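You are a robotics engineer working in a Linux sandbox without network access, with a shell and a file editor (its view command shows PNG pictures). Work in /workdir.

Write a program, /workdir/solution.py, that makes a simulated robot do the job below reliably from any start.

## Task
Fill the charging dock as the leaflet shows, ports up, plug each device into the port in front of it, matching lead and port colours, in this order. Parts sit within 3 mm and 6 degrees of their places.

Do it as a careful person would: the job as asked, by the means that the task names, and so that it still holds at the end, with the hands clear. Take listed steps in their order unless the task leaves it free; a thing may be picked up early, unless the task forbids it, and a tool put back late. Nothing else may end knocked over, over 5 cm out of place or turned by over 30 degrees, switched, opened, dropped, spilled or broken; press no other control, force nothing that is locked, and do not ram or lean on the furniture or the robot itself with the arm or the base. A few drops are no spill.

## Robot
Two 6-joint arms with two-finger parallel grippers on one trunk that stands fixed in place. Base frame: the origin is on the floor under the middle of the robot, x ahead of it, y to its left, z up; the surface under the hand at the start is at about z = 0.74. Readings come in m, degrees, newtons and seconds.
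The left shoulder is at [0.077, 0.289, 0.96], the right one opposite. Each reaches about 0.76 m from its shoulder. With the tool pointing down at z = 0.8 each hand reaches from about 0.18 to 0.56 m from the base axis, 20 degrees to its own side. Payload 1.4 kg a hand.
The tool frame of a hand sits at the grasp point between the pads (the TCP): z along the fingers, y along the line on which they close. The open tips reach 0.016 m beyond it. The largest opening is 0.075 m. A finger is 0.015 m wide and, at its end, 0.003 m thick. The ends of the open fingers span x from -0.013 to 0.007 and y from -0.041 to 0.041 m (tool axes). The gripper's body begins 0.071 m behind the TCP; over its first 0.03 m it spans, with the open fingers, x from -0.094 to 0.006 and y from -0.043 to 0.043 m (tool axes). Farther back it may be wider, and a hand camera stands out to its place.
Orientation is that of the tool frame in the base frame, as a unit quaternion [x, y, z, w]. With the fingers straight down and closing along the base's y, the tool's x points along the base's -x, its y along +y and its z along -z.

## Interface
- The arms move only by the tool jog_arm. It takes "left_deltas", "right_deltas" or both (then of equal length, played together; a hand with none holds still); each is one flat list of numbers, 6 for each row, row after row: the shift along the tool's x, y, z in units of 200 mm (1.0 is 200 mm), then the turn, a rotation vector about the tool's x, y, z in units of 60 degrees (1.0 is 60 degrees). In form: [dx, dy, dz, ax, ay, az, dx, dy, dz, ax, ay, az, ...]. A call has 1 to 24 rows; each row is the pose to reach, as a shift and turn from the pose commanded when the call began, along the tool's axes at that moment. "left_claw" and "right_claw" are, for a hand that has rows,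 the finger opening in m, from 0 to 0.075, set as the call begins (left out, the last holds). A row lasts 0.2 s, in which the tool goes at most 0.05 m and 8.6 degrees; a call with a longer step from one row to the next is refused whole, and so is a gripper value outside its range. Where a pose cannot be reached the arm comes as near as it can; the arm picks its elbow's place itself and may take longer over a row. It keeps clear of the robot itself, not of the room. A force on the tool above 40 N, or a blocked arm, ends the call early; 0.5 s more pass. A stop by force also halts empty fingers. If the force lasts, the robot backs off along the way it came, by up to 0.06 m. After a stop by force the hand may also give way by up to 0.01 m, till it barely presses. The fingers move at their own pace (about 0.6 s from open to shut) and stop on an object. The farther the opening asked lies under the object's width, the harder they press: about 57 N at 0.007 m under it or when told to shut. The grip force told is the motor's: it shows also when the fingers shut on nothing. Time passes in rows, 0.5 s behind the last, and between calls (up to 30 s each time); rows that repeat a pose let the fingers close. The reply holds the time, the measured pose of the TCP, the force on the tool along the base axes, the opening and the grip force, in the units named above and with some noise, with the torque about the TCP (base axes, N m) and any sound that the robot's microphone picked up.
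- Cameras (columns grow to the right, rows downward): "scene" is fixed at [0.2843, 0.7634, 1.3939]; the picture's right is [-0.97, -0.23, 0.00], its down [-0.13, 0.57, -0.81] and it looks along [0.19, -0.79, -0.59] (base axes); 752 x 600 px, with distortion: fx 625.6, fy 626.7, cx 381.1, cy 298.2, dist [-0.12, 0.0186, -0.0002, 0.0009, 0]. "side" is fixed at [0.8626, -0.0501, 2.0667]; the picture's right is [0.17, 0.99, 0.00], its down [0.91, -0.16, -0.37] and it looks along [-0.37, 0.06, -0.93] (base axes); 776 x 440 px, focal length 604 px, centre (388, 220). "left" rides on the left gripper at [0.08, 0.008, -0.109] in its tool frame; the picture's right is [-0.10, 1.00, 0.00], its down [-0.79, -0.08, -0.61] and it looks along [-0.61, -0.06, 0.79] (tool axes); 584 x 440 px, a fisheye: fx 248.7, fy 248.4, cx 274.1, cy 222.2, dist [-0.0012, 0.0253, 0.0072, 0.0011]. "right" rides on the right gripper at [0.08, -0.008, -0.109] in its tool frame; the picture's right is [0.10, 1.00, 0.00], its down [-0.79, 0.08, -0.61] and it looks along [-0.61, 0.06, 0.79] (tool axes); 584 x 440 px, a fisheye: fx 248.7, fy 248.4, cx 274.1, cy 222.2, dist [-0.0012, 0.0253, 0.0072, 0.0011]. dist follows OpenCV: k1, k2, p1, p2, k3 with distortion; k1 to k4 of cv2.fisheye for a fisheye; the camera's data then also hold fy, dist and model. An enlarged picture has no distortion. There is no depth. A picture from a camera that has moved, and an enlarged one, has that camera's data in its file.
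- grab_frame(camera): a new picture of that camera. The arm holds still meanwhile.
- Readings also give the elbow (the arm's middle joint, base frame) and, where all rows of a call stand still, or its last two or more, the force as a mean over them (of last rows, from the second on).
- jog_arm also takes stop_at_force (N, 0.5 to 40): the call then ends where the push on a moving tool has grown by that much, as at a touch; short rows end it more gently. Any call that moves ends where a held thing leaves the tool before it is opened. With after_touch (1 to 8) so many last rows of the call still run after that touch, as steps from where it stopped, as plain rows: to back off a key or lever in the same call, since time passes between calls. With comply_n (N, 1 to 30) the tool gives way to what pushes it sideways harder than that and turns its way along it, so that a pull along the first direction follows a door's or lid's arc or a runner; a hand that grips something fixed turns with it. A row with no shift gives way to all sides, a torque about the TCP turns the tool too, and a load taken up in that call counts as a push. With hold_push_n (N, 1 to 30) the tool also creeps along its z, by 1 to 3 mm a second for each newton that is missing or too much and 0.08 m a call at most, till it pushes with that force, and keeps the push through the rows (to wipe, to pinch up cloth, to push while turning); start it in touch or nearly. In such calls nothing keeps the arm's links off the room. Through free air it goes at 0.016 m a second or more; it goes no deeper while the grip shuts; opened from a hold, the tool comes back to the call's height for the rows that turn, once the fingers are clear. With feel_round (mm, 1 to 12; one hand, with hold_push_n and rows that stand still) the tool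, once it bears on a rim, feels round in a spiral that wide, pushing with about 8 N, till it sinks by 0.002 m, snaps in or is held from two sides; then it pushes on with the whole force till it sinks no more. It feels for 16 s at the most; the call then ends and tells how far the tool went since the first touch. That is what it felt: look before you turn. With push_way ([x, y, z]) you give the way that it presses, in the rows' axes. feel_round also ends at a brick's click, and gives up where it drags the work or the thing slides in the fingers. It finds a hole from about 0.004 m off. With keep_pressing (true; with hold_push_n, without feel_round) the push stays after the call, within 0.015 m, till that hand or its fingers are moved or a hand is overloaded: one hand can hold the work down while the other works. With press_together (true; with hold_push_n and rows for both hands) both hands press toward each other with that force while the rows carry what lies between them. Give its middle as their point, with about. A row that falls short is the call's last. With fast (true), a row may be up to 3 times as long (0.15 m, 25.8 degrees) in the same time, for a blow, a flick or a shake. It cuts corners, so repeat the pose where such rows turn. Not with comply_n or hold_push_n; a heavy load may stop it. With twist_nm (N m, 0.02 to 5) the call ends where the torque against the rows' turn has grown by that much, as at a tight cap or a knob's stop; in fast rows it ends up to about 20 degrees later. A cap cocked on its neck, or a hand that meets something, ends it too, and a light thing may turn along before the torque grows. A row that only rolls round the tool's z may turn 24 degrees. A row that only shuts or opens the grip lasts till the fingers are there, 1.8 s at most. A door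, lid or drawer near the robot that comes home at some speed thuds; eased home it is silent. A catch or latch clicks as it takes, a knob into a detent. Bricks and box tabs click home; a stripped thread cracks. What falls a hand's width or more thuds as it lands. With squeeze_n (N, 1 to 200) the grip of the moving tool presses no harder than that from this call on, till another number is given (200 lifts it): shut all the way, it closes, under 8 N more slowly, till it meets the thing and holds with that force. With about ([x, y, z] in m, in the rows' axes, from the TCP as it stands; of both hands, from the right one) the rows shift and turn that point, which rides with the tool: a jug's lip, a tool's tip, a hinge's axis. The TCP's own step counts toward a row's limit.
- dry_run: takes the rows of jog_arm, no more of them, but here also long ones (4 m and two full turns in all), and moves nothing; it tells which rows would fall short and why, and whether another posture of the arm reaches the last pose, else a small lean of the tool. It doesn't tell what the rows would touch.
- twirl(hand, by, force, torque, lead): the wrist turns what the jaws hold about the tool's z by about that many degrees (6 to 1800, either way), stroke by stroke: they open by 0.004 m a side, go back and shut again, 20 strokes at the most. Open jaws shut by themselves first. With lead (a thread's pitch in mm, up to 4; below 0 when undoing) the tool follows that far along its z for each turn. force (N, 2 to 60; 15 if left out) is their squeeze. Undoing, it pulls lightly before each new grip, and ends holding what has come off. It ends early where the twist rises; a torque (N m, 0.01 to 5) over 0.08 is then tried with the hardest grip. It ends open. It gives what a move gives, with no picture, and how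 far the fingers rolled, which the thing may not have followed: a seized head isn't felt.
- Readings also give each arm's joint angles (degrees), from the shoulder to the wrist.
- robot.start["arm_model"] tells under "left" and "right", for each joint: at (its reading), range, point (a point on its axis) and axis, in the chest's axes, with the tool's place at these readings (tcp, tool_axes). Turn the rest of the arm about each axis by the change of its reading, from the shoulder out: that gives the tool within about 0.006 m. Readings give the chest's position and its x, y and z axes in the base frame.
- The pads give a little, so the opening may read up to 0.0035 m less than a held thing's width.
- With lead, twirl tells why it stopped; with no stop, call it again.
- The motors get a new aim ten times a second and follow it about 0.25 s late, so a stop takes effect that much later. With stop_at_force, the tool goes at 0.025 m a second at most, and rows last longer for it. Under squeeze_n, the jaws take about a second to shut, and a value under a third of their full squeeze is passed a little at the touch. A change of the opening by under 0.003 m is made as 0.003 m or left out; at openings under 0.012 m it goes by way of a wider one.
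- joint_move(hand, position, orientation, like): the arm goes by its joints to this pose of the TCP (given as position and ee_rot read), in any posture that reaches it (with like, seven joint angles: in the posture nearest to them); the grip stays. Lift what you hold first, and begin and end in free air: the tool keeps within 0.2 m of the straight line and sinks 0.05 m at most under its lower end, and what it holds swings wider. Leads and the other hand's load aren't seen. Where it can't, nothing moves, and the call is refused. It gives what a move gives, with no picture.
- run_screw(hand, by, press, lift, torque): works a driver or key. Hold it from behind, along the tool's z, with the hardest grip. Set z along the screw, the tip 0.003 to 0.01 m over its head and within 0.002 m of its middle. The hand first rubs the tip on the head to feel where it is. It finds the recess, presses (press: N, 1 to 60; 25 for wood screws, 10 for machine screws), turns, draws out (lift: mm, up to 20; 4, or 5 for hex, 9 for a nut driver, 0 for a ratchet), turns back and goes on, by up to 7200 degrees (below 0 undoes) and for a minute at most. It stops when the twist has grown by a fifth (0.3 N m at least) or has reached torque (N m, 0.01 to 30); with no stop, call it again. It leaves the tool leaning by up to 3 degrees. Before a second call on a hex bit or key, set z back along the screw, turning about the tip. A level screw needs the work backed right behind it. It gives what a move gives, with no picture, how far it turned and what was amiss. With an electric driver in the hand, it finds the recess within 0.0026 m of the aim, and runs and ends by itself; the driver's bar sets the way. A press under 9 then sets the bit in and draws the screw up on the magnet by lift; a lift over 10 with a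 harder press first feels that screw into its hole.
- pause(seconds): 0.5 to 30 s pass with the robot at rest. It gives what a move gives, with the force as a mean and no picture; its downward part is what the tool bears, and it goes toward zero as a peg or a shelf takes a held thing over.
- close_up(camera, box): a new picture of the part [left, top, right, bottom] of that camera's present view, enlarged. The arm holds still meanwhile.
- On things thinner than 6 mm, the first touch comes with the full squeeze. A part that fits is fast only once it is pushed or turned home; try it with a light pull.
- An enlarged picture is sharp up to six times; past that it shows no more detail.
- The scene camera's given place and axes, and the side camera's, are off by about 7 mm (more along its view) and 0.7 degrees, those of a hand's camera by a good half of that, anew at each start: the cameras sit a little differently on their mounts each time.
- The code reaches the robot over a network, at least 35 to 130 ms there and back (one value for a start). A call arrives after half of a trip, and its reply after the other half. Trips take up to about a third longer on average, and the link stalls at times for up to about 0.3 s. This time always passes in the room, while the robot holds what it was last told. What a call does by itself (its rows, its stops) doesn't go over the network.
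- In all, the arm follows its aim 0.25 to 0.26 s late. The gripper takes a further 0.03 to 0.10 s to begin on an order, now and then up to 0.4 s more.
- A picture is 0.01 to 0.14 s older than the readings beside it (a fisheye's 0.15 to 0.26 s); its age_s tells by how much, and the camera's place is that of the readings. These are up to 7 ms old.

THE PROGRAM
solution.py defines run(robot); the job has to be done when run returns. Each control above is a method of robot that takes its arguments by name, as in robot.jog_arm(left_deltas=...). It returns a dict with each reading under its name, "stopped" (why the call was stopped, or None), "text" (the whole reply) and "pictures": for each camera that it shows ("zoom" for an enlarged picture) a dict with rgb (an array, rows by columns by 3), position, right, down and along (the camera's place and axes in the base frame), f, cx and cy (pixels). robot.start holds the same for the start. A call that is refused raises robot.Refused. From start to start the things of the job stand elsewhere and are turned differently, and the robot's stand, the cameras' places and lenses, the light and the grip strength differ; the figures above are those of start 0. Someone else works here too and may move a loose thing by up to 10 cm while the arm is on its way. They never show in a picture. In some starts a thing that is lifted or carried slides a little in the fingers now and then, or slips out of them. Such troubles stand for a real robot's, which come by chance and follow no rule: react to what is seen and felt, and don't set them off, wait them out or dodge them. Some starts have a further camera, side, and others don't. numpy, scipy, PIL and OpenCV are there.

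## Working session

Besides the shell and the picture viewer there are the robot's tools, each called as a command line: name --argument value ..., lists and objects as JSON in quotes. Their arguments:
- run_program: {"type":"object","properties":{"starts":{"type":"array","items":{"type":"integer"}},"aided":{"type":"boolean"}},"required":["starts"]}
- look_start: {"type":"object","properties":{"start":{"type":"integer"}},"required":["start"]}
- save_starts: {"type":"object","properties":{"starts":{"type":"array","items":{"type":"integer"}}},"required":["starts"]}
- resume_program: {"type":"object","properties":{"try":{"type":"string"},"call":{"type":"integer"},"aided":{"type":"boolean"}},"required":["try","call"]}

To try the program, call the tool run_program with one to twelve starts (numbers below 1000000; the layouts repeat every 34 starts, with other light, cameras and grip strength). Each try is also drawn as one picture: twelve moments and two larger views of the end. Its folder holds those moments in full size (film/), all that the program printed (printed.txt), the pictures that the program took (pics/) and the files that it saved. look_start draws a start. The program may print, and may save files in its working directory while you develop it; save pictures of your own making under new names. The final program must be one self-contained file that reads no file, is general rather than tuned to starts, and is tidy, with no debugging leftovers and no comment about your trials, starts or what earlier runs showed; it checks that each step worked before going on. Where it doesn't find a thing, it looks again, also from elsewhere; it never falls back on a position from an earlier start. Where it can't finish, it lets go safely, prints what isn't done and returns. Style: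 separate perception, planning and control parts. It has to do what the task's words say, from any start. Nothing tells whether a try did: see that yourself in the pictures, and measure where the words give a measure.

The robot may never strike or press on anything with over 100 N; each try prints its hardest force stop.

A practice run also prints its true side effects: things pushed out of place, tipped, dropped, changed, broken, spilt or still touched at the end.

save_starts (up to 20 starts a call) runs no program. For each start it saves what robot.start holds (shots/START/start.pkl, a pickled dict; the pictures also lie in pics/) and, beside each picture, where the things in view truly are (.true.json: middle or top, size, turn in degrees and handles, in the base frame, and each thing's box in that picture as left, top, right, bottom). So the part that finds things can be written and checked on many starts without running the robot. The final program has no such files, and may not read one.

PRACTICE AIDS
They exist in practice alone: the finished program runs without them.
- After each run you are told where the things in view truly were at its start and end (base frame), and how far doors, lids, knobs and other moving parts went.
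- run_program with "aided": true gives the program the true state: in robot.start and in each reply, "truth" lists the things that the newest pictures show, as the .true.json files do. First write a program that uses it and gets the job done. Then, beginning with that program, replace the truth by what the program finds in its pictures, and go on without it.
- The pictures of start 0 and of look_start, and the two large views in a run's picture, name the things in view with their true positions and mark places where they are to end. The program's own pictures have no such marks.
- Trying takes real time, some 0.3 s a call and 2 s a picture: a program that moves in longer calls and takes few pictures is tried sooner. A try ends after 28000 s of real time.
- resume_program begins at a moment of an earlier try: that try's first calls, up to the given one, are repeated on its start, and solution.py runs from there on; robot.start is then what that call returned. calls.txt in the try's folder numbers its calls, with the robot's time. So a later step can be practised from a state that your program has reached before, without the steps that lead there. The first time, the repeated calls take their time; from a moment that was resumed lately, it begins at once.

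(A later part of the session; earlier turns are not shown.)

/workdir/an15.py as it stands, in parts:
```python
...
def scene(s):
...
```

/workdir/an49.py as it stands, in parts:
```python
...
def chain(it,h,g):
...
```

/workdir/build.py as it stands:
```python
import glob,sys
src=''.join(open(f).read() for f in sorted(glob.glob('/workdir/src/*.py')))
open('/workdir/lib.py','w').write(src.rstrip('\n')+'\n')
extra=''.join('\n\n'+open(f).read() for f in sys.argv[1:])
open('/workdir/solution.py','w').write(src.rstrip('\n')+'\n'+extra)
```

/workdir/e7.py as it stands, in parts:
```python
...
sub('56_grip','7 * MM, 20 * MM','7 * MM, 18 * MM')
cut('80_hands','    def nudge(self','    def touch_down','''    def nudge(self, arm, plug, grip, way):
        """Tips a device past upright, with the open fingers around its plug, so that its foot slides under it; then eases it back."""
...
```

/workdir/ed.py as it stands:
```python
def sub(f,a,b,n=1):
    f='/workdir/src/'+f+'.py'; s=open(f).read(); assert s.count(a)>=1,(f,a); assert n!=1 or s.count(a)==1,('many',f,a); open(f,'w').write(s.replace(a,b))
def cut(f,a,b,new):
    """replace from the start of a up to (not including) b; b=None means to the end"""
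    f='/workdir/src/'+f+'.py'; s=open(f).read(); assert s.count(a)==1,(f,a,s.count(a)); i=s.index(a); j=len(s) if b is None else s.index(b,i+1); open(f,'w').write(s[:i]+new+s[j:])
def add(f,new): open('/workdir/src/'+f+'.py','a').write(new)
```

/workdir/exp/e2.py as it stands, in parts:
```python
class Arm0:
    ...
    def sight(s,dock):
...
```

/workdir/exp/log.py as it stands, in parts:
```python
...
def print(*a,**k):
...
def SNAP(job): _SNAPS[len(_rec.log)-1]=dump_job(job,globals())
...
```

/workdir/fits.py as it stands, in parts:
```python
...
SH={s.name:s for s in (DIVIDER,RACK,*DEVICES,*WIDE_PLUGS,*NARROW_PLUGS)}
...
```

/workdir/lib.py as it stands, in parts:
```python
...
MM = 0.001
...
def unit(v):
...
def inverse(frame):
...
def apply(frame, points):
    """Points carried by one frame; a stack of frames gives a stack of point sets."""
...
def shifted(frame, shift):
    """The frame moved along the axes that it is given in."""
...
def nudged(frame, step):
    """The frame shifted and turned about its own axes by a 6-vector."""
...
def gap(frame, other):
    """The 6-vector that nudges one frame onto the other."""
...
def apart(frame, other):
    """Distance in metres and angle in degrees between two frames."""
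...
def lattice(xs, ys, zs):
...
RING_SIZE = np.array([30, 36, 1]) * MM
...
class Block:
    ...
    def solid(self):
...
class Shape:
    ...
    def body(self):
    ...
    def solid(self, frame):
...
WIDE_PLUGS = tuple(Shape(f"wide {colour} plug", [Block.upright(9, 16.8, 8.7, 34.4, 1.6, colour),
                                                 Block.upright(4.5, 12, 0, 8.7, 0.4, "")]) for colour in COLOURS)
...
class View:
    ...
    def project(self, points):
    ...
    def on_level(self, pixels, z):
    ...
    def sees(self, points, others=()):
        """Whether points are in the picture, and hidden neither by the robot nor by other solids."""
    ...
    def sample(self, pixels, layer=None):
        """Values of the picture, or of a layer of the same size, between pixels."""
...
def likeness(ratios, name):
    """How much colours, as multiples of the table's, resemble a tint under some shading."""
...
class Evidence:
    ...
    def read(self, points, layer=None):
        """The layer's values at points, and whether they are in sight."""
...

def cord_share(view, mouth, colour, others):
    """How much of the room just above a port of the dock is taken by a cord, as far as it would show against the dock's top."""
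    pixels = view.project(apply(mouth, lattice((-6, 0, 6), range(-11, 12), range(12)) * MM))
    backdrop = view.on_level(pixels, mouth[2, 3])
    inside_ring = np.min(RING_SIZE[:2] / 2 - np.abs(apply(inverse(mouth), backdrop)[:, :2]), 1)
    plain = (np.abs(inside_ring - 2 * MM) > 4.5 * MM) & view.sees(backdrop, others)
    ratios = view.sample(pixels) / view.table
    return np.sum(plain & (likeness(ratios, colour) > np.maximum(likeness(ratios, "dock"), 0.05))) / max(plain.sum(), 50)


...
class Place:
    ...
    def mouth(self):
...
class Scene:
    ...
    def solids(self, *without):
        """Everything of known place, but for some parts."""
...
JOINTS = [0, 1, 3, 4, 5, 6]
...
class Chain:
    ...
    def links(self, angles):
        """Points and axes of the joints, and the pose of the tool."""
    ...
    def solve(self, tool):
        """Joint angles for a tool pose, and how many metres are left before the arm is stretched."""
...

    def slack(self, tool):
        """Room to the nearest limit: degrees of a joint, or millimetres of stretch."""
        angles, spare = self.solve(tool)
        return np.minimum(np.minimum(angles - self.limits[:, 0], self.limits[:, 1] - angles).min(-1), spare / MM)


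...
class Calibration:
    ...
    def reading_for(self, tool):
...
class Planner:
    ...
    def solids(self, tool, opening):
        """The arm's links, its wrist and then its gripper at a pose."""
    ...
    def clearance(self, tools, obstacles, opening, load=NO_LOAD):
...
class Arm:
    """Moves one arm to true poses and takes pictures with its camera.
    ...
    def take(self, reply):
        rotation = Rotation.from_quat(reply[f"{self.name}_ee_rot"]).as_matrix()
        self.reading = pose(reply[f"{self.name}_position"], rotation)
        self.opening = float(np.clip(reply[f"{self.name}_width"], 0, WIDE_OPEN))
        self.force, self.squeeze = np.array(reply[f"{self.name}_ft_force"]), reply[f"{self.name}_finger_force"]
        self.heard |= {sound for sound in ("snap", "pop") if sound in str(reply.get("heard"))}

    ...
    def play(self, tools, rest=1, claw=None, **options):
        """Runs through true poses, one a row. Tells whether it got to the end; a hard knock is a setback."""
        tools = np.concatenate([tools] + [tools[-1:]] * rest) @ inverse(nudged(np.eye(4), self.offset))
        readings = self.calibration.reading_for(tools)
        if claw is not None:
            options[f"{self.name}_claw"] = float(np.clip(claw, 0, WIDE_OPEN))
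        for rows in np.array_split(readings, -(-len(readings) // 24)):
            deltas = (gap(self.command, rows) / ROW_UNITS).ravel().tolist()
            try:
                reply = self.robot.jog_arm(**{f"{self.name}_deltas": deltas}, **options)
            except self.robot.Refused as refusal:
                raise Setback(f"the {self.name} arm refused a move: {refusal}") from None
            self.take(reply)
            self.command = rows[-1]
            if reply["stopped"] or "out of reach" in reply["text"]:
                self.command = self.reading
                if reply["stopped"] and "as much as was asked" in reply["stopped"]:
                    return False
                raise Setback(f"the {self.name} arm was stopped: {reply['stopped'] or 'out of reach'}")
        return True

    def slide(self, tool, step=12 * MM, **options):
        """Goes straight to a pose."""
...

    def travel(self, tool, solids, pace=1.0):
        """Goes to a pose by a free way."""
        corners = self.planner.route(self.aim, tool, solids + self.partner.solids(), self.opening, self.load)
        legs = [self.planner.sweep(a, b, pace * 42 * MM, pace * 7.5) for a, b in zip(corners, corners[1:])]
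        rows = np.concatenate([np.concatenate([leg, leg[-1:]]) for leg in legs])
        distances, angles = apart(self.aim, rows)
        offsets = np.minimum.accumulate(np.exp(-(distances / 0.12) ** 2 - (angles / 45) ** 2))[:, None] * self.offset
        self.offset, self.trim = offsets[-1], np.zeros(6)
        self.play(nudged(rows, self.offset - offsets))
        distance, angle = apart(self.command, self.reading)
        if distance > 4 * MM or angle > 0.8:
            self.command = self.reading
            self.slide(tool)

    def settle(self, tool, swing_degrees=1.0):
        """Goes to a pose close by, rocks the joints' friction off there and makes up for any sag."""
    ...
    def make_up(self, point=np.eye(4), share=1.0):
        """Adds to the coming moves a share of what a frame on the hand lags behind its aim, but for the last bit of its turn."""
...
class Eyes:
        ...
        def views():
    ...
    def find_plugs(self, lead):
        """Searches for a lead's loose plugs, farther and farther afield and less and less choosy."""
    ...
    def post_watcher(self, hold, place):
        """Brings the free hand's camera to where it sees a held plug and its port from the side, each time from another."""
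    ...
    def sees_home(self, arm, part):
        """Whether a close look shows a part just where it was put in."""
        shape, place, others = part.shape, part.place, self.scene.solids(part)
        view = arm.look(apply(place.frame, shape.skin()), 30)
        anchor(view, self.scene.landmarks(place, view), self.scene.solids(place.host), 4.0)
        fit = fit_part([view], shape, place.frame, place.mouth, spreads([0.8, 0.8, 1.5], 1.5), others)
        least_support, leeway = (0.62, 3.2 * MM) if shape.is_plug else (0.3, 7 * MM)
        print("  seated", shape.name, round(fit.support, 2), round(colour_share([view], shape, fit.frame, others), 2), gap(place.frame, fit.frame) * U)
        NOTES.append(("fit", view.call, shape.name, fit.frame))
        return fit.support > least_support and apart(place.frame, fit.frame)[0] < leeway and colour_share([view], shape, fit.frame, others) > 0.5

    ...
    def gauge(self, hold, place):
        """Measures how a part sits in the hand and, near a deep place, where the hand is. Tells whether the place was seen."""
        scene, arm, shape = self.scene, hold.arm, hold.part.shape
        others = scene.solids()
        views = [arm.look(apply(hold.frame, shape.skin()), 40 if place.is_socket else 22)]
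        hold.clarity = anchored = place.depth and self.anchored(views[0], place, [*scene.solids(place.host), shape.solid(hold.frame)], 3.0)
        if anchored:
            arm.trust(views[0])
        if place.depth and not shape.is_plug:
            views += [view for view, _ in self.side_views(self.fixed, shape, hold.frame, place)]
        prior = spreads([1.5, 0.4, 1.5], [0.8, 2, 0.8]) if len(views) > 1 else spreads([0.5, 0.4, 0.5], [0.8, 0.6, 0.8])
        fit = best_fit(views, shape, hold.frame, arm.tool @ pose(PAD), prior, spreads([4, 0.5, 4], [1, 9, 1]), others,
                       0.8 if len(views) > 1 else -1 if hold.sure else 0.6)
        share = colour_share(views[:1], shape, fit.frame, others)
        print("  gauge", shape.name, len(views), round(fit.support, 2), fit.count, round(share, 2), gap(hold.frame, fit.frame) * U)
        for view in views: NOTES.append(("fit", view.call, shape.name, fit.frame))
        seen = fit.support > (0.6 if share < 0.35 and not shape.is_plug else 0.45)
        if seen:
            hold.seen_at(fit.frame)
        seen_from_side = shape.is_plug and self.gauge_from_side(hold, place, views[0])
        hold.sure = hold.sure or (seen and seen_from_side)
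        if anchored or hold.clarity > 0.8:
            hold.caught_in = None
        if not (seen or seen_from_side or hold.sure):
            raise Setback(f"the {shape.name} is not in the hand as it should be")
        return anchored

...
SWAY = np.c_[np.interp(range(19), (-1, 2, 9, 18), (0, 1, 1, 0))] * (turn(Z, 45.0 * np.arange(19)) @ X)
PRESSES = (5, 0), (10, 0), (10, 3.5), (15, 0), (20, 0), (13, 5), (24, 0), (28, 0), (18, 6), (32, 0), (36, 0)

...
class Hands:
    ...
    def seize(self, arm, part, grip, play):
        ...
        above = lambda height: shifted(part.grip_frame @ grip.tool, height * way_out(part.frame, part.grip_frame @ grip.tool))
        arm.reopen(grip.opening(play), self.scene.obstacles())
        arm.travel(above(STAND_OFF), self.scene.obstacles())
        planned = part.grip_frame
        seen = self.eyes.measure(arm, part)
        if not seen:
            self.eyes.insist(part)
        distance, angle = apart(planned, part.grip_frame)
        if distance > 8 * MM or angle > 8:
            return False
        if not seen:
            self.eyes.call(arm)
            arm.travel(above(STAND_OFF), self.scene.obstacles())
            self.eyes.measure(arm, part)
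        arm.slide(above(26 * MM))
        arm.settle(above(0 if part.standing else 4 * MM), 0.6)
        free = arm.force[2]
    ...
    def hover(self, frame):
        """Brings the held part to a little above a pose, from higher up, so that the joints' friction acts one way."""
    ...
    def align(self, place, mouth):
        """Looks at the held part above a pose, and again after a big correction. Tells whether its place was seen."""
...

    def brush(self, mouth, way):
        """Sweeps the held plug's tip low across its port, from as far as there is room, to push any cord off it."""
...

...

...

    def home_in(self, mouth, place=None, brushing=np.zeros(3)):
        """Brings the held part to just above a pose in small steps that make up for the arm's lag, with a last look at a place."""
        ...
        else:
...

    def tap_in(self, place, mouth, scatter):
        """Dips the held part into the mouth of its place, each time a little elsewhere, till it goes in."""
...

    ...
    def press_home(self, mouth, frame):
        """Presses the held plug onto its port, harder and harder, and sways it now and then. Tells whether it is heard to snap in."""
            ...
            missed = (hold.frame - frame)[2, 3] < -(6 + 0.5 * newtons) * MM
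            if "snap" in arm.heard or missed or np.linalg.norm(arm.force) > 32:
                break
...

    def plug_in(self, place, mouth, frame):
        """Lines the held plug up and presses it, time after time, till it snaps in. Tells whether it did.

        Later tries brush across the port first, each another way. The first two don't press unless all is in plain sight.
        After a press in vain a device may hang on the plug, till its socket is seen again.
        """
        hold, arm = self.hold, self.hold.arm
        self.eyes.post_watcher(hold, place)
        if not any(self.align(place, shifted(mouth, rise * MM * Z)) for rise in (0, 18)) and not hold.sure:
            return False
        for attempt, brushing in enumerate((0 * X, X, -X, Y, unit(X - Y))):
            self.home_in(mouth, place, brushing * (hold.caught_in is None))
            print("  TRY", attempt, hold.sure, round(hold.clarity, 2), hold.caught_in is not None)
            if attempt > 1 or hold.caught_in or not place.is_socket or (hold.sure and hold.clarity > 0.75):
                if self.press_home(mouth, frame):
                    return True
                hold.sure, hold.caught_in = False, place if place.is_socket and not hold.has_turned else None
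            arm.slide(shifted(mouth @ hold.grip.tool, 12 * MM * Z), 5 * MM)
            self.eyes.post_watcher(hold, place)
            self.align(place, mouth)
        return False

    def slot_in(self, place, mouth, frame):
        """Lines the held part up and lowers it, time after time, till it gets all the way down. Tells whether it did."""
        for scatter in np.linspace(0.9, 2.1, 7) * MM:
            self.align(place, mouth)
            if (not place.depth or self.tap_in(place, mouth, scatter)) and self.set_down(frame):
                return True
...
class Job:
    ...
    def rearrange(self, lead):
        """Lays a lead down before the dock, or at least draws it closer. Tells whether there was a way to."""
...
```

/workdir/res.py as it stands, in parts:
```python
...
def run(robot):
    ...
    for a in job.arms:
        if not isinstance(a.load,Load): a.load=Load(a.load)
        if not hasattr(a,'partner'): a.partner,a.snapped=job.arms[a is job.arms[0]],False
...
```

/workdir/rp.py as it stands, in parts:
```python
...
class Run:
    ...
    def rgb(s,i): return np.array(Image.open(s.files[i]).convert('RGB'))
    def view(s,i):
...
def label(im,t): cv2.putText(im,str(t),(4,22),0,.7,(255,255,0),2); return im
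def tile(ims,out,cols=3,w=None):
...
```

```bash
cd /workdir && python3 - <<'E'
from fits import *
r=Run('runs/036_start70'); ims=[]
for k in range(575,596): print(k,r.log[k][0],{a:(b if not isinstance(b,list) else len(b)//6) for a,b in r.log[k][1].items()},r.log[k][2].get('right_position'),r.log[k][2].get('right_width'))
ks=[k for k in sorted(r.files) if 585<k<1110 and r.log[k][0]=='grab_frame' and r.log[k][1]['camera']=='right']
print(ks)
for k in ks[:2]+ks[4:6]+ks[-10:-8]+ks[-8:-6]:
    ims.append(label(cv2.resize(r.rgb(k)[120:300,170:410],None,fx=1.6,fy=1.6),k))
tile(ims,'pics/a.png',4)
E
```

```text
575 close_up {'camera': 'right', 'box': 0} None None
576 jog_arm {'right_deltas': 18} [0.6092, -0.3055, 0.7934] 0.015
577 jog_arm {'right_deltas': 4} [0.6086, -0.3054, 0.7768] 0.015
578 jog_arm {'right_deltas': 4} [0.6089, -0.3066, 0.7693] 0.015
579 jog_arm {'right_deltas': 3} [0.609, -0.305, 0.7654] 0.015
580 jog_arm {'right_deltas': 4} [0.6093, -0.3049, 0.7582] 0.015
581 jog_arm {'right_deltas': 3} [0.6094, -0.3057, 0.7573] 0.0147
582 jog_arm {'right_deltas': 3} [0.6095, -0.307, 0.7566] 0.0147
583 jog_arm {'right_deltas': 4, 'squeeze_n': 20, 'right_claw': 0.0012} [0.6122, -0.3058, 0.7566] 0.0007
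584 jog_arm {'right_deltas': 6} [0.6094, -0.3049, 0.7749] 0.0005
585 jog_arm {'right_deltas': 18} [0.6097, -0.3057, 0.976] 0.0
586 jog_arm {'right_deltas': 22} [0.4058, -0.1851, 1.0016] 0.0
587 jog_arm {'right_deltas': 21} [0.2124, -0.134, 0.9721] 0.0
588 jog_arm {'right_deltas': 19} [0.2598, -0.0977, 0.8776] 0.0
589 jog_arm {'right_deltas': 18} [0.372, -0.0204, 0.7741] 0.0
590 jog_arm {'right_deltas': 4, 'squeeze_n': 200, 'right_claw': 0.013000000000000001} [0.3721, -0.0205, 0.7743] 0.0131
591 jog_arm {'right_deltas': 4} [0.3718, -0.021, 0.8078] 0.0131
592 jog_arm {'right_deltas': 15} [0.2745, -0.0859, 0.8606] 0.0131
593 close_up {'camera': 'right', 'box': 0} None None
594 jog_arm {'right_deltas': 13} [0.2141, -0.056, 0.8932] 0.0131
595 close_up {'camera': 'right', 'box': 0} None None
[660, 662, 664, 666, 688, 690, 692, 694, 846, 848, 850, 853, 886, 888, 890, 892, 1028, 1030, 1032, 1034, 1066, 1068, 1070, 1072]
```

View /workdir/pics/a.png

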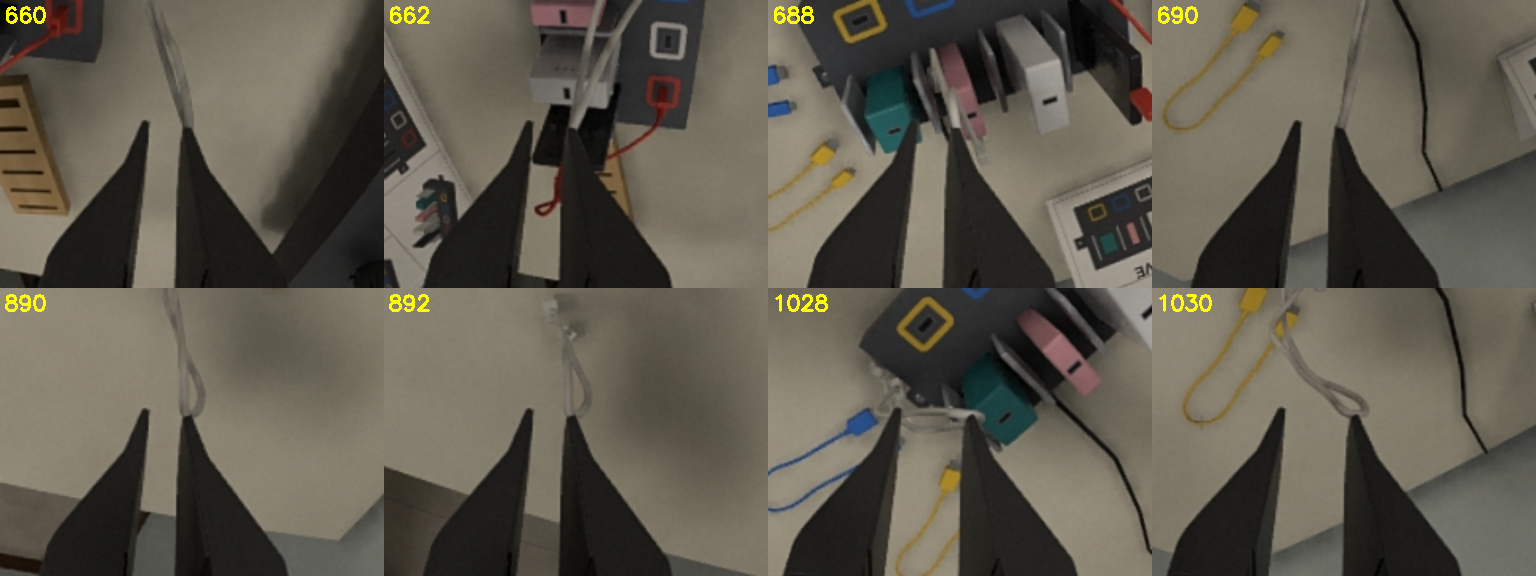

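```bash
cd /workdir && cat > solution.py <<'E'
def run(robot):
    for ask in (1.2,1.6,1.9,2.0,2.05,2.3,2.6,3.0,3.1,3.6,4.1):
        robot.jog_arm(right_deltas=[0]*18,right_claw=0.013)
        r=robot.jog_arm(right_deltas=[0]*24,right_claw=ask/1000)
        print(ask,r['right_width'],r['right_finger_force'])
E
```

```text
(no output)
```

resume_program --try "036_start70" --call 1

```text
start 70: the program ran to its end; ended at 37 s after 22 calls; force stops 0; side effects: none; picture: runs/037_start70/film.png
truly, at the start (base frame, m): dock divider middle [0.486, 0.382, 0.775], turned -80.0 degrees; dock divider middle [0.492, 0.347, 0.775], turned -80.0 degrees; dock divider middle [0.498, 0.311, 0.775], turned -80.0 degrees; dock divider middle [0.505, 0.276, 0.775], turned -80.0 degrees; dock divider middle [0.511, 0.24, 0.775], turned -80.0 degrees; small phone middle [0.517, 0.205, 0.807], turned -80.0 degrees; big battery pack middle [0.331, 0.143, 0.792], turned -44.0 degrees; slim battery pack middle [0.357, 0.226, 0.786], turned 11.0 degrees; pocket speaker middle [0.619, 0.077, 0.78], turned -170.0 degrees; short red lead middle [0.286, -0.195, 0.742]; wide red plug middle [0.319, -0.099, 0.744], turned -30.0 degrees; narrow red plug middle [0.352, -0.119, 0.744], turned -30.0 degrees; short white lead middle [0.636, -0.247, 0.743]; wide white plug middle [0.643, -0.144, 0.744], turned -11.0 degrees; narrow white plug middle [0.669, -0.155, 0.744], turned -9.0 degrees; short blue lead middle [0.453, -0.293, 0.742]
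truly, at the end (base frame, m): dock divider middle [0.486, 0.382, 0.775], turned -80.0 degrees; dock divider middle [0.492, 0.347, 0.775], turned -80.0 degrees; dock divider middle [0.498, 0.311, 0.775], turned -80.0 degrees; dock divider middle [0.505, 0.276, 0.775], turned -80.0 degrees; dock divider middle [0.511, 0.24, 0.775], turned -80.0 degrees; small phone middle [0.517, 0.205, 0.807], turned -80.0 degrees; big battery pack middle [0.331, 0.143, 0.792], turned -44.0 degrees; slim battery pack middle [0.357, 0.226, 0.786], turned 11.0 degrees; pocket speaker middle [0.619, 0.077, 0.78], turned -170.0 degrees; short red lead middle [0.286, -0.195, 0.742]; wide red plug middle [0.319, -0.099, 0.744], turned -30.0 degrees; narrow red plug middle [0.352, -0.119, 0.744], turned -30.0 degrees; short white lead middle [0.636, -0.247, 0.743]; wide white plug middle [0.643, -0.144, 0.744], turned -11.0 degrees; narrow white plug middle [0.669, -0.155, 0.744], turned -9.0 degrees; short blue lead middle [0.453, -0.293, 0.742]
1.2 0.0 41.2
1.6 0.0021 0.0
1.9 0.0021 0.0
2.0 0.0021 0.1
2.05 0.0021 0.0
2.3 0.0021 0.1
2.6 0.0021 0.0
3.0 0.0021 0.0
3.1 0.0039 0.1
3.6 0.0039 0.1
4.1 0.0039 0.1
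```

```bash
cd /workdir && python3 - <<'E'
from ed import *
# reach safeguard
sub('50_kin','''    def slack(self, tool):''','''    def drawn_in(self, tools, least_spare):
        """The poses, moved toward the shoulder where the arm would be all but stretched."""
        angles, spare = self.solve(tools)
        points = self.links(angles)[0]
        return shifted(tools, np.maximum(least_spare - spare, 0)[..., None] * unit(points[..., 1, :] - points[..., 3, :]))

    def slack(self, tool):''')
sub('70_arm','''        self.heard |= {''','''        self.angles = np.array(reply[f"{self.name}_joint angles"])[JOINTS]
        self.heard |= {''')
sub('70_arm','''readings = self.calibration.reading_for(tools)
''','''readings = self.chain.drawn_in(self.calibration.reading_for(tools), 1.5 * MM)
''')
sub('70_arm','''    def travel(self, tool, solids, pace=1.0):
        """Goes to a pose by a free way."""
''','''    def bend_elbow(self):
        """Bends the elbow the right way again if it has gone past straight."""
        if self.angles[2] < self.chain.zero[2] + 2:
            goal = self.chain.drawn_in(self.reading, 4 * MM)
            like = np.insert(self.chain.solve(goal)[0], 2, 0)
            with contextlib.suppress(self.robot.Refused):
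                self.take(self.robot.joint_move(hand=self.name, position=goal[:3, 3].tolist(), like=like.tolist(),
                                                orientation=Rotation.from_matrix(goal[:3, :3]).as_quat().tolist()))
                self.command = goal

    def travel(self, tool, solids, pace=1.0):
        """Goes to a pose by a free way."""
        self.bend_elbow()
''')
sub('70_arm','''        self.play(nudged(rows, self.offset - offsets))
        distance, angle = apart(self.command, self.reading)
''','''        self.play(nudged(rows, self.offset - offsets))
        self.catch_up(tool)

    def catch_up(self, tool):
        """Goes on to the pose last aimed at if the arm rests far off it, as it does after a stop."""
        distance, angle = apart(self.command, self.reading)
''')
sub('80_hands','''        if distance > 8 * MM or angle > 8:
''','''        if distance > 8 * MM or angle > 8 or arm.planner.slack(above(np.c_[[0, 26]] * MM)).min() < 0.5:
''')
sub('80_hands','''if "snap" in arm.heard or missed or np''','''if "snap" in arm.heard or missed or not pushed or np''')
sub('72_eyes','(0.62, 3.2 * MM)','(0.62, 2.2 * MM)')
cut('38_leads','def cord_share',None,'''def cord_across_ring(view, mouth, others):
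    """The share of the inner edge of a port's ring that a cord covers."""
    inside = lattice(range(-8, 9), range(-11, 12), [0])
    inside = inside[np.any(np.abs(inside) > (7, 10, 0), 1)] * MM
    pairs = np.array([apply(mouth, inside), apply(mouth, inside * (1.55, 1.4, 1))])
    pairs = pairs[:, view.sees(pairs, others).all(0)]
    if pairs.shape[1] < 20:
        return 0.0
    steps = np.diff(np.log1p(view.sample(view.project(pairs))), axis=0)[0]
    usual = np.median(steps, 0)
    return np.mean(steps @ usual < 0.5 * usual @ usual)


def cord_above_port(view, mouth, colour, others):
    """The share of the room just above a port of the dock that a cord takes, as far as it shows against the dock's top."""
    pixels = view.project(apply(mouth, lattice((-6, 0, 6), range(-11, 12), range(12)) * MM))
    backdrop, ratios = view.on_level(pixels, mouth[2, 3]), view.sample(pixels) / view.table
    inside_ring = np.min(RING_SIZE[:2] / 2 - np.abs(apply(inverse(mouth), backdrop)[:, :2]), 1)
    plain = (np.abs(inside_ring - 2 * MM) > 4.5 * MM) & view.sees(backdrop, others)
    return np.sum(plain & (likeness(ratios, colour) > np.maximum(likeness(ratios, "dock"), 0.05))) / max(plain.sum(), 50)
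''')
E
grep -h "seated" runs/036_*/out.txt runs/029_*/out.txt | grep plug | cut -c1-140 | head -50
```

```text
[1074]   seated wide red plug 0.82 1.0 [-0.06 -0.17  0.38 -0.78 -0.08  0.68]
[1076]   seated narrow red plug 0.61 1.0 [-0.91  0.01  0.29 -0.81  1.44  0.69]
[1078]   seated narrow red plug 0.44 1.0 [-0.43 -0.84 -0.89 -4.92 -0.31 -0.02]
[1080]   seated narrow red plug 0.9 1.0 [-0.14  0.1   0.58 -0.48  0.5  -0.13]
[1082]   seated wide white plug 0.61 0.55 [-0.67  0.45  0.81 -0.77 -3.01 -0.17]
[1084]   seated wide white plug 0.51 0.27 [-0.08 -0.18  0.33  0.12 -0.02  0.03]
[1086]   seated wide white plug 0.57 0.3 [-0.15  0.43  0.21 -0.16 -0.02  0.01]
[1089]   seated wide white plug 0.43 0.14 [-0.65 -1.09  1.36  1.32  6.38  0.03]
[1092]   seated wide white plug 0.36 0.12 [ 0.81  0.05  0.15 -0.05 -0.12 -0.11]
[1095]   seated wide white plug 0.5 0.16 [ 0.56 -0.81 -0.1  -0.21 -1.76  0.1 ]
[1097]   seated narrow white plug 0.79 0.56 [-0.08 -0.05 -0.16 -0.34 -0.16 -0.21]
```

```bash
cd /workdir && python3 - <<'E'
from ed import *
sub('72_eyes','''        if anchored or hold.clarity > 0.8:
''','''        if anchored and shape in WIDE_PLUGS:
            hiding = [*others, shape.solid(hold.frame)]
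            print("  cord", cord_across_ring(views[0], place.mouth, hiding), cord_above_port(views[0], place.mouth, shape.body.tint, hiding))
            if max(cord_across_ring(views[0], place.mouth, hiding), cord_above_port(views[0], place.mouth, shape.body.tint, hiding)) > 0.06:
                hold.clarity = 0.0
        if anchored or hold.clarity > 0.8:
''')
cut('80_hands','    def brush(','    def home_in(','''    def brush(self, mouth, stroke):
        """Sweeps the held plug's tip low across its port, along as much of a stroke as there is room for, to push any cord off it."""
        hold, arm = self.hold, self.hold.arm
        low, shares = shifted(mouth @ hold.grip.tool, 1.8 * MM * Z), np.linspace(1, 0, 6)

        def farthest(offset):
            tools = shifted(low, np.c_[shares] * offset)
            room = arm.planner.clearance(shifted(tools, 6 * MM * Z), self.scene.solids() + arm.partner.solids(), arm.opening, arm.load)
            return tools[np.argmax((room > 2 * MM) & (arm.planner.slack(tools) > 2) | (shares == 0))]

        start, end = map(farthest, stroke)
        for corner in shifted(start, 13 * MM * Z), shifted(start, 3 * MM * Z), start:
            arm.make_up(inverse(hold.grip.tool), 0.7)
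            arm.slide(corner, 5 * MM)
            print("  brush", gap(mouth, hold.frame) * U, arm.force)
        arm.slide(end, 5 * MM)
        print("  brush", gap(mouth, hold.frame) * U, arm.force)

''')
cut('80_hands','    def home_in(','    def tap_in(','''    def home_in(self, mouth, place=None, stroke=None):
        """Brings the held part to just above a pose in small steps that make up for the arm's lag, with a last look at a place."""
        hold = self.hold
        if stroke is None:
            self.hover(mouth)
        else:
            self.brush(mouth, stroke)
        for distance in (5.8, 4.3, 2.8, 1.8, 0.8, 0.3, 0):
            if distance == 1.8 and place is not None:
                self.eyes.gauge(hold, place)
            if distance < 0.8 and np.abs(gap(mouth, hold.frame)[:2]).max() < 0.55 * MM:
                break
            offset = (1.2 + min(distance, 2.3)) * Z + max(distance - 2.3, 0) * (Z if stroke is None else unit(stroke[1]))
            hold.arm.make_up(inverse(hold.grip.tool), 0.7)
            hold.arm.slide(shifted(mouth @ hold.grip.tool, offset * MM), 6 * MM)
            print("  home", gap(mouth, hold.frame) * U, hold.arm.force)

''')
cut('80_hands','    def plug_in(','    def slot_in(','''    def plug_in(self, place, mouth, frame):
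        """Lines the held plug up and presses it, time after time, till it snaps in. Tells whether it did.

        Later tries brush across the port first, each another way. Only the last three press though the port isn't in plain sight.
        After a press in vain a device may hang on the plug, till its socket is seen again.
        """
        hold, arm = self.hold, self.hold.arm
        strokes = [None, *(SOCKET_STROKES if place.is_socket else PORT_STROKES)]
        self.eyes.post_watcher(hold, place)
        if not any(self.align(place, shifted(mouth, rise * MM * Z)) for rise in (0, 18)) and not hold.sure:
            return False
        for attempt, stroke in enumerate(strokes):
            self.home_in(mouth, place, None if hold.caught_in else stroke)
            print("  TRY", attempt, hold.sure, round(hold.clarity, 2), hold.caught_in is not None)
            if attempt >= len(strokes) - 3 or hold.caught_in or (hold.clarity > 0.75 and (hold.sure or not place.is_socket)):
                if self.press_home(mouth, frame):
                    return True
                hold.sure, hold.caught_in = False, place if place.is_socket and not hold.has_turned else None
            clear = shifted(mouth @ hold.grip.tool, 12 * MM * Z)
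            arm.slide(clear, 5 * MM)
            for _ in range(2):
                arm.catch_up(clear, 6 * MM, 1.8)
            self.eyes.post_watcher(hold, place)
            self.align(place, mouth)
        return False

''')
sub('80_hands','''PRESSES =''','''SOCKET_STROKES = [(-22 * MM * way, 9 * MM * way) for way in (X, -X, Y, unit(X - Y))]
PORT_STROKES = [(-30 * MM * way, 45 * MM * way) for way in (-Y, Y, -0.5 * X, 0.5 * X, -Y)]
PRESSES =''')
sub('70_arm','''    def catch_up(self, tool):''','''    def catch_up(self, tool, most_lag=4 * MM, most_degrees=0.8):''')
sub('70_arm','if distance > 4 * MM or angle > 0.8:','if distance > most_lag or angle > most_degrees:')
E
cat > exp/t_pinch.py <<'E'
def go(job,robot):
    global PINCH_WIDTH
    PINCH_WIDTH=2.2*MM
    lead=job.scene.leads[1]
    sf=Arm.set_fingers
    Arm.set_fingers=lambda s,o,**k: sf(s,o)
    try: job.rearrange(lead)
    except Setback as e: print('SETBACK',e)
    job.eyes.find_plugs(lead)
    SNAP(job)
E
python3 res.py 036_start70 575 exp/t_pinch.py
```

```text
036_start70 index 569 call 569 snaps [66, 73, 102, 111, 139, 148, 170, 177, 195, 207, 227, 234, 235, 265, 272, 288, 297, 315, 324, 342, 350, 369, 387, 426, 438, 473, 482, 492, 514, 569, 727, 762, 768, 774, 913, 929, 932, 934, 936, 938, 946, 1097, 1104, 1174, 1219, 1255, 1265, 1279, 1317, 1329, 1355, 1374, 1407, 1418, 1453, 1462, 1475, 1501, 1518, 1550, 1562, 1598, 1608, 1619, 1651]
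```

```bash
cd /workdir && python3 - <<'E'
s=open('res.py').read()
s=s.replace("        if not isinstance(a.load,Load)","        if not hasattr(a,'angles'): a.angles=np.array(robot.start.get(a.name+'_joint angles',[90]*7))[JOINTS]\n        if not isinstance(a.load,Load)")
open('res.py','w').write(s)
E
python3 res.py 036_start70 575 exp/t_pinch.py | cut -c1-60
```

```text
036_start70 index 569 call 569 snaps [66, 73, 102, 111, 139,
```

resume_program --try "036_start70" --call 569

```text
start 70: the program ran to its end; ended at 1233 s after 68 calls; force stops 0; side effects: none; picture: runs/038_start70/film.png
truly, at the start (base frame, m): dock divider middle [0.486, 0.382, 0.775], turned -80.0 degrees; dock divider middle [0.492, 0.347, 0.775], turned -80.0 degrees; dock divider middle [0.498, 0.311, 0.775], turned -80.0 degrees; dock divider middle [0.505, 0.276, 0.775], turned -80.0 degrees; dock divider middle [0.511, 0.24, 0.775], turned -80.0 degrees; small phone middle [0.517, 0.205, 0.807], turned -80.0 degrees; big battery pack middle [0.331, 0.143, 0.792], turned -44.0 degrees; slim battery pack middle [0.357, 0.226, 0.786], turned 11.0 degrees; pocket speaker middle [0.619, 0.077, 0.78], turned -170.0 degrees; short red lead middle [0.286, -0.195, 0.742]; wide red plug middle [0.319, -0.099, 0.744], turned -30.0 degrees; narrow red plug middle [0.352, -0.119, 0.744], turned -30.0 degrees; short white lead middle [0.636, -0.247, 0.743]; wide white plug middle [0.643, -0.144, 0.744], turned -11.0 degrees; narrow white plug middle [0.669, -0.155, 0.744], turned -9.0 degrees; short blue lead middle [0.453, -0.293, 0.742]
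truly, at the end (base frame, m): dock divider middle [0.502, 0.0, 0.79], turned -90.0 degrees; dock divider middle [0.502, -0.056, 0.79], turned -90.0 degrees; dock divider middle [0.502, -0.112, 0.79], turned -90.0 degrees; dock divider middle [0.502, 0.056, 0.79], turned -90.0 degrees; dock divider middle [0.502, 0.112, 0.79], turned 90.0 degrees; small phone middle [0.502, 0.084, 0.816], turned -90.0 degrees; big battery pack middle [0.502, 0.027, 0.806], turned -90.0 degrees; slim battery pack middle [0.502, -0.028, 0.8], turned 90.0 degrees; pocket speaker middle [0.502, -0.084, 0.794], turned 90.0 degrees; short red lead middle [0.493, 0.119, 0.86]; wide red plug middle [0.432, 0.084, 0.785], turned 90.0 degrees; narrow red plug middle [0.502, 0.084, 0.888], turned 90.0 degrees; short white lead middle [0.338, -0.044, 0.756]; wide white plug middle [0.291, -0.123, 0.754], turned 157.0 degrees; narrow white plug middle [0.258, -0.095, 0.744], turned 117.0 degrees; short blue lead middle [0.453, -0.293, 0.742]
5.11 -94.25 747.75]
[55]   spot white [330.11 -45.5  744.  ]
[59]   spot white [375.11  -4.25 785.25]
[64]   spot white [ 262.61 -105.5   789.  ]
[68]   plug narrow white plug 1.16 [ 246.11 -100.4   727.73] [0.44 0.24 0.87] -0.5
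[68] real 175 cpu 17
```

```bash
cd /workdir && cat runs/038_*/out.txt | cut -c1-200
```

```text
[6] TUG 30 [ 615.66 -312.81  755.73] [-15. -40.   0.] 0.18041379995748025
[11]   touch 1 [ 0.28 -0.25  1.37] [-5.7 -0.6  2.9] 0.5
[12]   touch -2 [ 0.08 -0.16  0.59] [-8.7  0.1  7.8] 0.5
[13]   pinched 3.0 7.7
[14]   lifted 3.0 6.9
[19]   laid 3.0 7.4
[27]   spot white [ 290.82 -121.66  759.  ]
[31]   plug wide white plug 1.14 [ 283.53 -139.13  760.71] [ 0.35  0.92 -0.18] -0.82
[31]   spot white [253.32 -95.41 744.  ]
[36]   spot white [332.07 -46.66 744.  ]
[41]   spot white [ 275.82 -125.41  800.25]
[51]   spot white [255.11 -94.25 747.75]
[55]   spot white [330.11 -45.5  744.  ]
[59]   spot white [375.11  -4.25 785.25]
[64]   spot white [ 262.61 -105.5   789.  ]
[68]   plug narrow white plug 1.16 [ 246.11 -100.4   727.73] [0.44 0.24 0.87] -0.5
[68] real 175 cpu 17
```

```bash
cd /workdir && python3 - <<'E'
from fits import *
r=Run('runs/038_start70'); ims=[]
for n in r.notes:
    if n[0]=='option': print(n[1],n[2],(apply(n[3],SH[n[2]].body.centre)*1000).round(),n[3][:3,2].round(2),round(n[4],2))
for c in (29,31,34,36,62,64):
    c=max(x for x in r.files if x<=c); ims.append(label(r.rgb(c),c))
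tile(ims,'pics/a.png',3,480)
E
```

```text
29 wide white plug [ 291. -119.  757.] [ 0.35  0.92 -0.18] 1.14
31 wide white plug [ 291. -119.  757.] [ 0.35  0.92 -0.18] 1.14
29 wide white plug [252. -95. 741.] [ 0.22 -0.01  0.98] 0.98
31 wide white plug [252. -95. 741.] [ 0.22 -0.01  0.98] 0.98
29 wide white plug [253. -96. 748.] [0.89 0.46 0.  ] 0.78
31 wide white plug [253. -96. 748.] [0.89 0.46 0.  ] 0.78
29 wide white plug [ 290. -119.  750.] [0.44 0.9  0.  ] 0.92
31 wide white plug [ 290. -119.  750.] [0.44 0.9  0.  ] 0.92
29 wide white plug [251. -98. 750.] [-0.92 -0.39  0.  ] 0.66
31 wide white plug [251. -98. 750.] [-0.92 -0.39  0.  ] 0.66
29 wide white plug [ 294. -120.  748.] [0.45 0.89 0.  ] 0.79
31 wide white plug [ 294. -120.  748.] [0.45 0.89 0.  ] 0.79
29 wide white plug [250. -95. 748.] [0.91 0.4  0.  ] 0.63
31 wide white plug [250. -95. 748.] [0.91 0.4  0.  ] 0.63
29 wide white plug [269. -90. 745.] [-0.88 -0.39  0.27] 0.38
31 wide white plug [269. -90. 745.] [-0.88 -0.39  0.27] 0.38
29 wide white plug [ 266. -114.  793.] [-0.02 -0.88 -0.47] 0.4
31 wide white plug [ 266. -114.  793.] [-0.02 -0.88 -0.47] 0.4
29 wide white plug [270. -99. 785.] [-0.41 -0.6   0.68] 0.39
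31 wide white plug [270. -99. 785.] [-0.41 -0.6   0.68] 0.39
29 narrow white plug [251. -97. 747.] [-0.59 -0.23 -0.77] 0.76
31 narrow white plug [251. -97. 747.] [-0.59 -0.23 -0.77] 0.76
29 narrow white plug [ 291. -120.  758.] [-0.52 -0.82  0.25] 0.82
31 narrow white plug [ 291. -120.  758.] [-0.52 -0.82  0.25] 0.82
29 narrow white plug [253. -97. 747.] [0.9  0.43 0.  ] 0.83
31 narrow white plug [253. -97. 747.] [0.9  0.43 0.  ] 0.83
29 narrow white plug [253. -97. 747.] [-0.93 -0.36  0.  ] 0.86
31 narrow white plug [253. -97. 747.] [-0.93 -0.36  0.  ] 0.86
29 narrow white plug [252. -96. 746.] [0.92 0.4  0.  ] 0.79
31 narrow white plug [252. -96. 746.] [0.92 0.4  0.  ] 0.79
29 narrow white plug [253. -98. 746.] [-0.92 -0.39  0.  ] 0.87
31 narrow white plug [253. -98. 746.] [-0.92 -0.39  0.  ] 0.87
29 narrow white plug [252. -96. 746.] [0.92 0.39 0.  ] 0.8
31 narrow white plug [252. -96. 746.] [0.92 0.39 0.  ] 0.8
29 narrow white plug [260. -91. 748.] [-0.78 -0.58 -0.25] 0.63
31 narrow white plug [260. -91. 748.] [-0.78 -0.58 -0.25] 0.63
29 narrow white plug [ 262. -104.  786.] [ 0.61 -0.06  0.79] 0.43
31 narrow white plug [ 262. -104.  786.] [ 0.61 -0.06  0.79] 0.43
29 narrow white plug [309. -74. 748.] [-0.37 -0.9   0.24] 0.41
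31 narrow white plug [309. -74. 748.] [-0.37 -0.9   0.24] 0.41
33 narrow white plug [253. -96. 747.] [0.86 0.5  0.  ] 0.81
36 narrow white plug [253. -96. 747.] [0.86 0.5  0.  ] 0.81
33 narrow white plug [253. -97. 748.] [0.87 0.5  0.02] 0.71
36 narrow white plug [253. -97. 748.] [0.87 0.5  0.02] 0.71
33 narrow white plug [253. -96. 747.] [-0.87 -0.49  0.  ] 0.97
36 narrow white plug [253. -96. 747.] [-0.87 -0.49  0.  ] 0.97
33 narrow white plug [253. -96. 746.] [0.83 0.55 0.  ] 0.69
36 narrow white plug [253. -96. 746.] [0.83 0.55 0.  ] 0.69
33 narrow white plug [254. -96. 746.] [0.86 0.52 0.  ] 0.63
36 narrow white plug [254. -96. 746.] [0.86 0.52 0.  ] 0.63
33 narrow white plug [254. -98. 746.] [0.86 0.51 0.  ] 0.64
36 narrow white plug [254. -98. 746.] [0.86 0.51 0.  ] 0.64
33 narrow white plug [304. -70. 745.] [-0.88 -0.45  0.15] 0.41
36 narrow white plug [304. -70. 745.] [-0.88 -0.45  0.15] 0.41
38 narrow white plug [319. -58. 747.] [0.66 0.75 0.  ] 0.74
41 narrow white plug [319. -58. 747.] [0.66 0.75 0.  ] 0.74
38 narrow white plug [317. -60. 747.] [ 0.69  0.71 -0.12] 0.54
41 narrow white plug [317. -60. 747.] [ 0.69  0.71 -0.12] 0.54
38 narrow white plug [329. -45. 750.] [0.76 0.65 0.02] 0.72
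41 narrow white plug [329. -45. 750.] [0.76 0.65 0.02] 0.72
38 narrow white plug [332. -44. 747.] [-0.65 -0.76  0.  ] 0.59
41 narrow white plug [332. -44. 747.] [-0.65 -0.76  0.  ] 0.59
38 narrow white plug [319. -61. 746.] [0.75 0.66 0.  ] 0.52
41 narrow white plug [319. -61. 746.] [0.75 0.66 0.  ] 0.52
38 narrow white plug [329. -47. 746.] [0.8 0.6 0. ] 0.56
41 narrow white plug [329. -47. 746.] [0.8 0.6 0. ] 0.56
38 narrow white plug [333. -49. 746.] [0.65 0.76 0.  ] 0.61
41 narrow white plug [333. -49. 746.] [0.65 0.76 0.  ] 0.61
43 narrow white plug [254. -96. 749.] [-0.24  0.22 -0.94] 0.79
45 narrow white plug [254. -96. 749.] [-0.24  0.22 -0.94] 0.79
43 narrow white plug [253. -97. 747.] [0.89 0.46 0.  ] 0.78
45 narrow white plug [253. -97. 747.] [0.89 0.46 0.  ] 0.78
43 narrow white plug [252. -96. 746.] [0.91 0.41 0.  ] 0.76
45 narrow white plug [252. -96. 746.] [0.91 0.41 0.  ] 0.76
43 narrow white plug [253. -97. 746.] [0.83 0.56 0.  ] 0.8
45 narrow white plug [253. -97. 746.] [0.83 0.56 0.  ] 0.8
43 narrow white plug [253. -97. 747.] [0.86 0.51 0.  ] 0.76
45 narrow white plug [253. -97. 747.] [0.86 0.51 0.  ] 0.76
43 narrow white plug [254. -96. 744.] [0.87 0.49 0.  ] 0.79
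45 narrow white plug [254. -96. 744.] [0.87 0.49 0.  ] 0.79
43 narrow white plug [ 287. -109.  821.] [-0.2  -0.28  0.94] 0.53
45 narrow white plug [ 287. -109.  821.] [-0.2  -0.28  0.94] 0.53
43 narrow white plug [306. -81. 789.] [-0.36 -0.53  0.77] 0.61
45 narrow white plug [306. -81. 789.] [-0.36 -0.53  0.77] 0.61
43 narrow white plug [ 242. -125.  795.] [ 0.56  0.5  -0.66] 0.47
45 narrow white plug [ 242. -125.  795.] [ 0.56  0.5  -0.66] 0.47
53 narrow white plug [252. -97. 748.] [0.88 0.48 0.02] 0.85
55 narrow white plug [252. -97. 748.] [0.88 0.48 0.02] 0.85
53 narrow white plug [252. -97. 747.] [0.89 0.45 0.  ] 0.87
55 narrow white plug [252. -97. 747.] [0.89 0.45 0.  ] 0.87
53 narrow white plug [252. -97. 746.] [0.84 0.54 0.  ] 0.74
55 narrow white plug [252. -97. 746.] [0.84 0.54 0.  ] 0.74
53 narrow white plug [252. -98. 746.] [0.88 0.47 0.  ] 0.83
55 narrow white plug [252. -98. 746.] [0.88 0.47 0.  ] 0.83
53 narrow white plug [252. -98. 746.] [0.83 0.56 0.  ] 0.73
55 narrow white plug [252. -98. 746.] [0.83 0.56 0.  ] 0.73
53 narrow white plug [252. -97. 747.] [0.88 0.48 0.  ] 0.83
55 narrow white plug [252. -97. 747.] [0.88 0.48 0.  ] 0.83
53 narrow white plug [261. -91. 745.] [-0.8  -0.56  0.21] 0.6
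55 narrow white plug [261. -91. 745.] [-0.8  -0.56  0.21] 0.6
53 narrow white plug [303. -71. 745.] [ 0.84  0.53 -0.11] 0.48
55 narrow white plug [303. -71. 745.] [ 0.84  0.53 -0.11] 0.48
53 narrow white plug [296. -69. 761.] [ 0.47  0.08 -0.88] 0.3
55 narrow white plug [296. -69. 761.] [ 0.47  0.08 -0.88] 0.3
57 narrow white plug [335. -40. 744.] [-0.66 -0.75  0.05] 0.63
59 narrow white plug [335. -40. 744.] [-0.66 -0.75  0.05] 0.63
57 narrow white plug [318. -61. 747.] [0.62 0.79 0.  ] 0.59
59 narrow white plug [318. -61. 747.] [0.62 0.79 0.  ] 0.59
57 narrow white plug [335. -42. 747.] [-0.65 -0.76  0.  ] 0.71
59 narrow white plug [335. -42. 747.] [-0.65 -0.76  0.  ] 0.71
57 narrow white plug [320. -58. 748.] [0.69 0.72 0.06] 0.49
59 narrow white plug [320. -58. 748.] [0.69 0.72 0.06] 0.49
57 narrow white plug [329. -47. 747.] [0.78 0.63 0.  ] 0.62
59 narrow white plug [329. -47. 747.] [0.78 0.63 0.  ] 0.62
57 narrow white plug [317. -60. 746.] [0.67 0.74 0.  ] 0.46
59 narrow white plug [317. -60. 746.] [0.67 0.74 0.  ] 0.46
57 narrow white plug [335. -43. 746.] [-0.76 -0.65  0.  ] 0.59
59 narrow white plug [335. -43. 746.] [-0.76 -0.65  0.  ] 0.59
57 narrow white plug [279. -81. 750.] [-0.83 -0.56  0.04] 0.35
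59 narrow white plug [279. -81. 750.] [-0.83 -0.56  0.04] 0.35
61 narrow white plug [332. -49. 744.] [0.53 0.75 0.4 ] 0.72
64 narrow white plug [332. -49. 744.] [0.53 0.75 0.4 ] 0.72
61 narrow white plug [332. -46. 747.] [0.78 0.62 0.  ] 0.81
64 narrow white plug [332. -46. 747.] [0.78 0.62 0.  ] 0.81
61 narrow white plug [330. -46. 747.] [-0.69 -0.72  0.  ] 0.72
64 narrow white plug [330. -46. 747.] [-0.69 -0.72  0.  ] 0.72
61 narrow white plug [331. -46. 746.] [-0.67 -0.74  0.  ] 0.77
64 narrow white plug [331. -46. 746.] [-0.67 -0.74  0.  ] 0.77
61 narrow white plug [333. -49. 746.] [-0.77 -0.64  0.  ] 0.47
64 narrow white plug [333. -49. 746.] [-0.77 -0.64  0.  ] 0.47
61 narrow white plug [380. -17. 776.] [ 0.19 -0.15 -0.97] 0.31
64 narrow white plug [380. -17. 776.] [ 0.19 -0.15 -0.97] 0.31
61 narrow white plug [382. -20. 766.] [-0.07  0.36  0.93] 0.37
64 narrow white plug [382. -20. 766.] [-0.07  0.36  0.93] 0.37
61 narrow white plug [333. -46. 783.] [0.4  0.33 0.86] 0.27
64 narrow white plug [333. -46. 783.] [0.4  0.33 0.86] 0.27
66 narrow white plug [255. -96. 745.] [0.44 0.24 0.87] 1.16
68 narrow white plug [255. -96. 745.] [0.44 0.24 0.87] 1.16
66 narrow white plug [252. -97. 747.] [0.9  0.43 0.  ] 0.82
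68 narrow white plug [252. -97. 747.] [0.9  0.43 0.  ] 0.82
66 narrow white plug [252. -96. 746.] [0.91 0.41 0.  ] 0.8
68 narrow white plug [252. -96. 746.] [0.91 0.41 0.  ] 0.8
66 narrow white plug [253. -98. 746.] [0.84 0.55 0.  ] 0.77
68 narrow white plug [253. -98. 746.] [0.84 0.55 0.  ] 0.77
66 narrow white plug [318. -60. 746.] [0.69 0.73 0.  ] 0.97
68 narrow white plug [318. -60. 746.] [0.69 0.73 0.  ] 0.97
66 narrow white plug [253. -99. 746.] [0.88 0.47 0.  ] 0.76
68 narrow white plug [253. -99. 746.] [0.88 0.47 0.  ] 0.76
66 narrow white plug [306. -69. 740.] [-0.65 -0.32 -0.69] 0.77
68 narrow white plug [306. -69. 740.] [-0.65 -0.32 -0.69] 0.77
66 narrow white plug [313. -56. 782.] [ 0.05 -0.16 -0.99] 0.66
68 narrow white plug [313. -56. 782.] [ 0.05 -0.16 -0.99] 0.66
66 narrow white plug [302. -96. 746.] [-0.49 -0.87 -0.08] 0.58
68 narrow white plug [302. -96. 746.] [-0.49 -0.87 -0.08] 0.58
66 narrow white plug [ 230. -113.  793.] [ 0.11  0.28 -0.95] 0.49
68 narrow white plug [ 230. -113.  793.] [ 0.11  0.28 -0.95] 0.49
```

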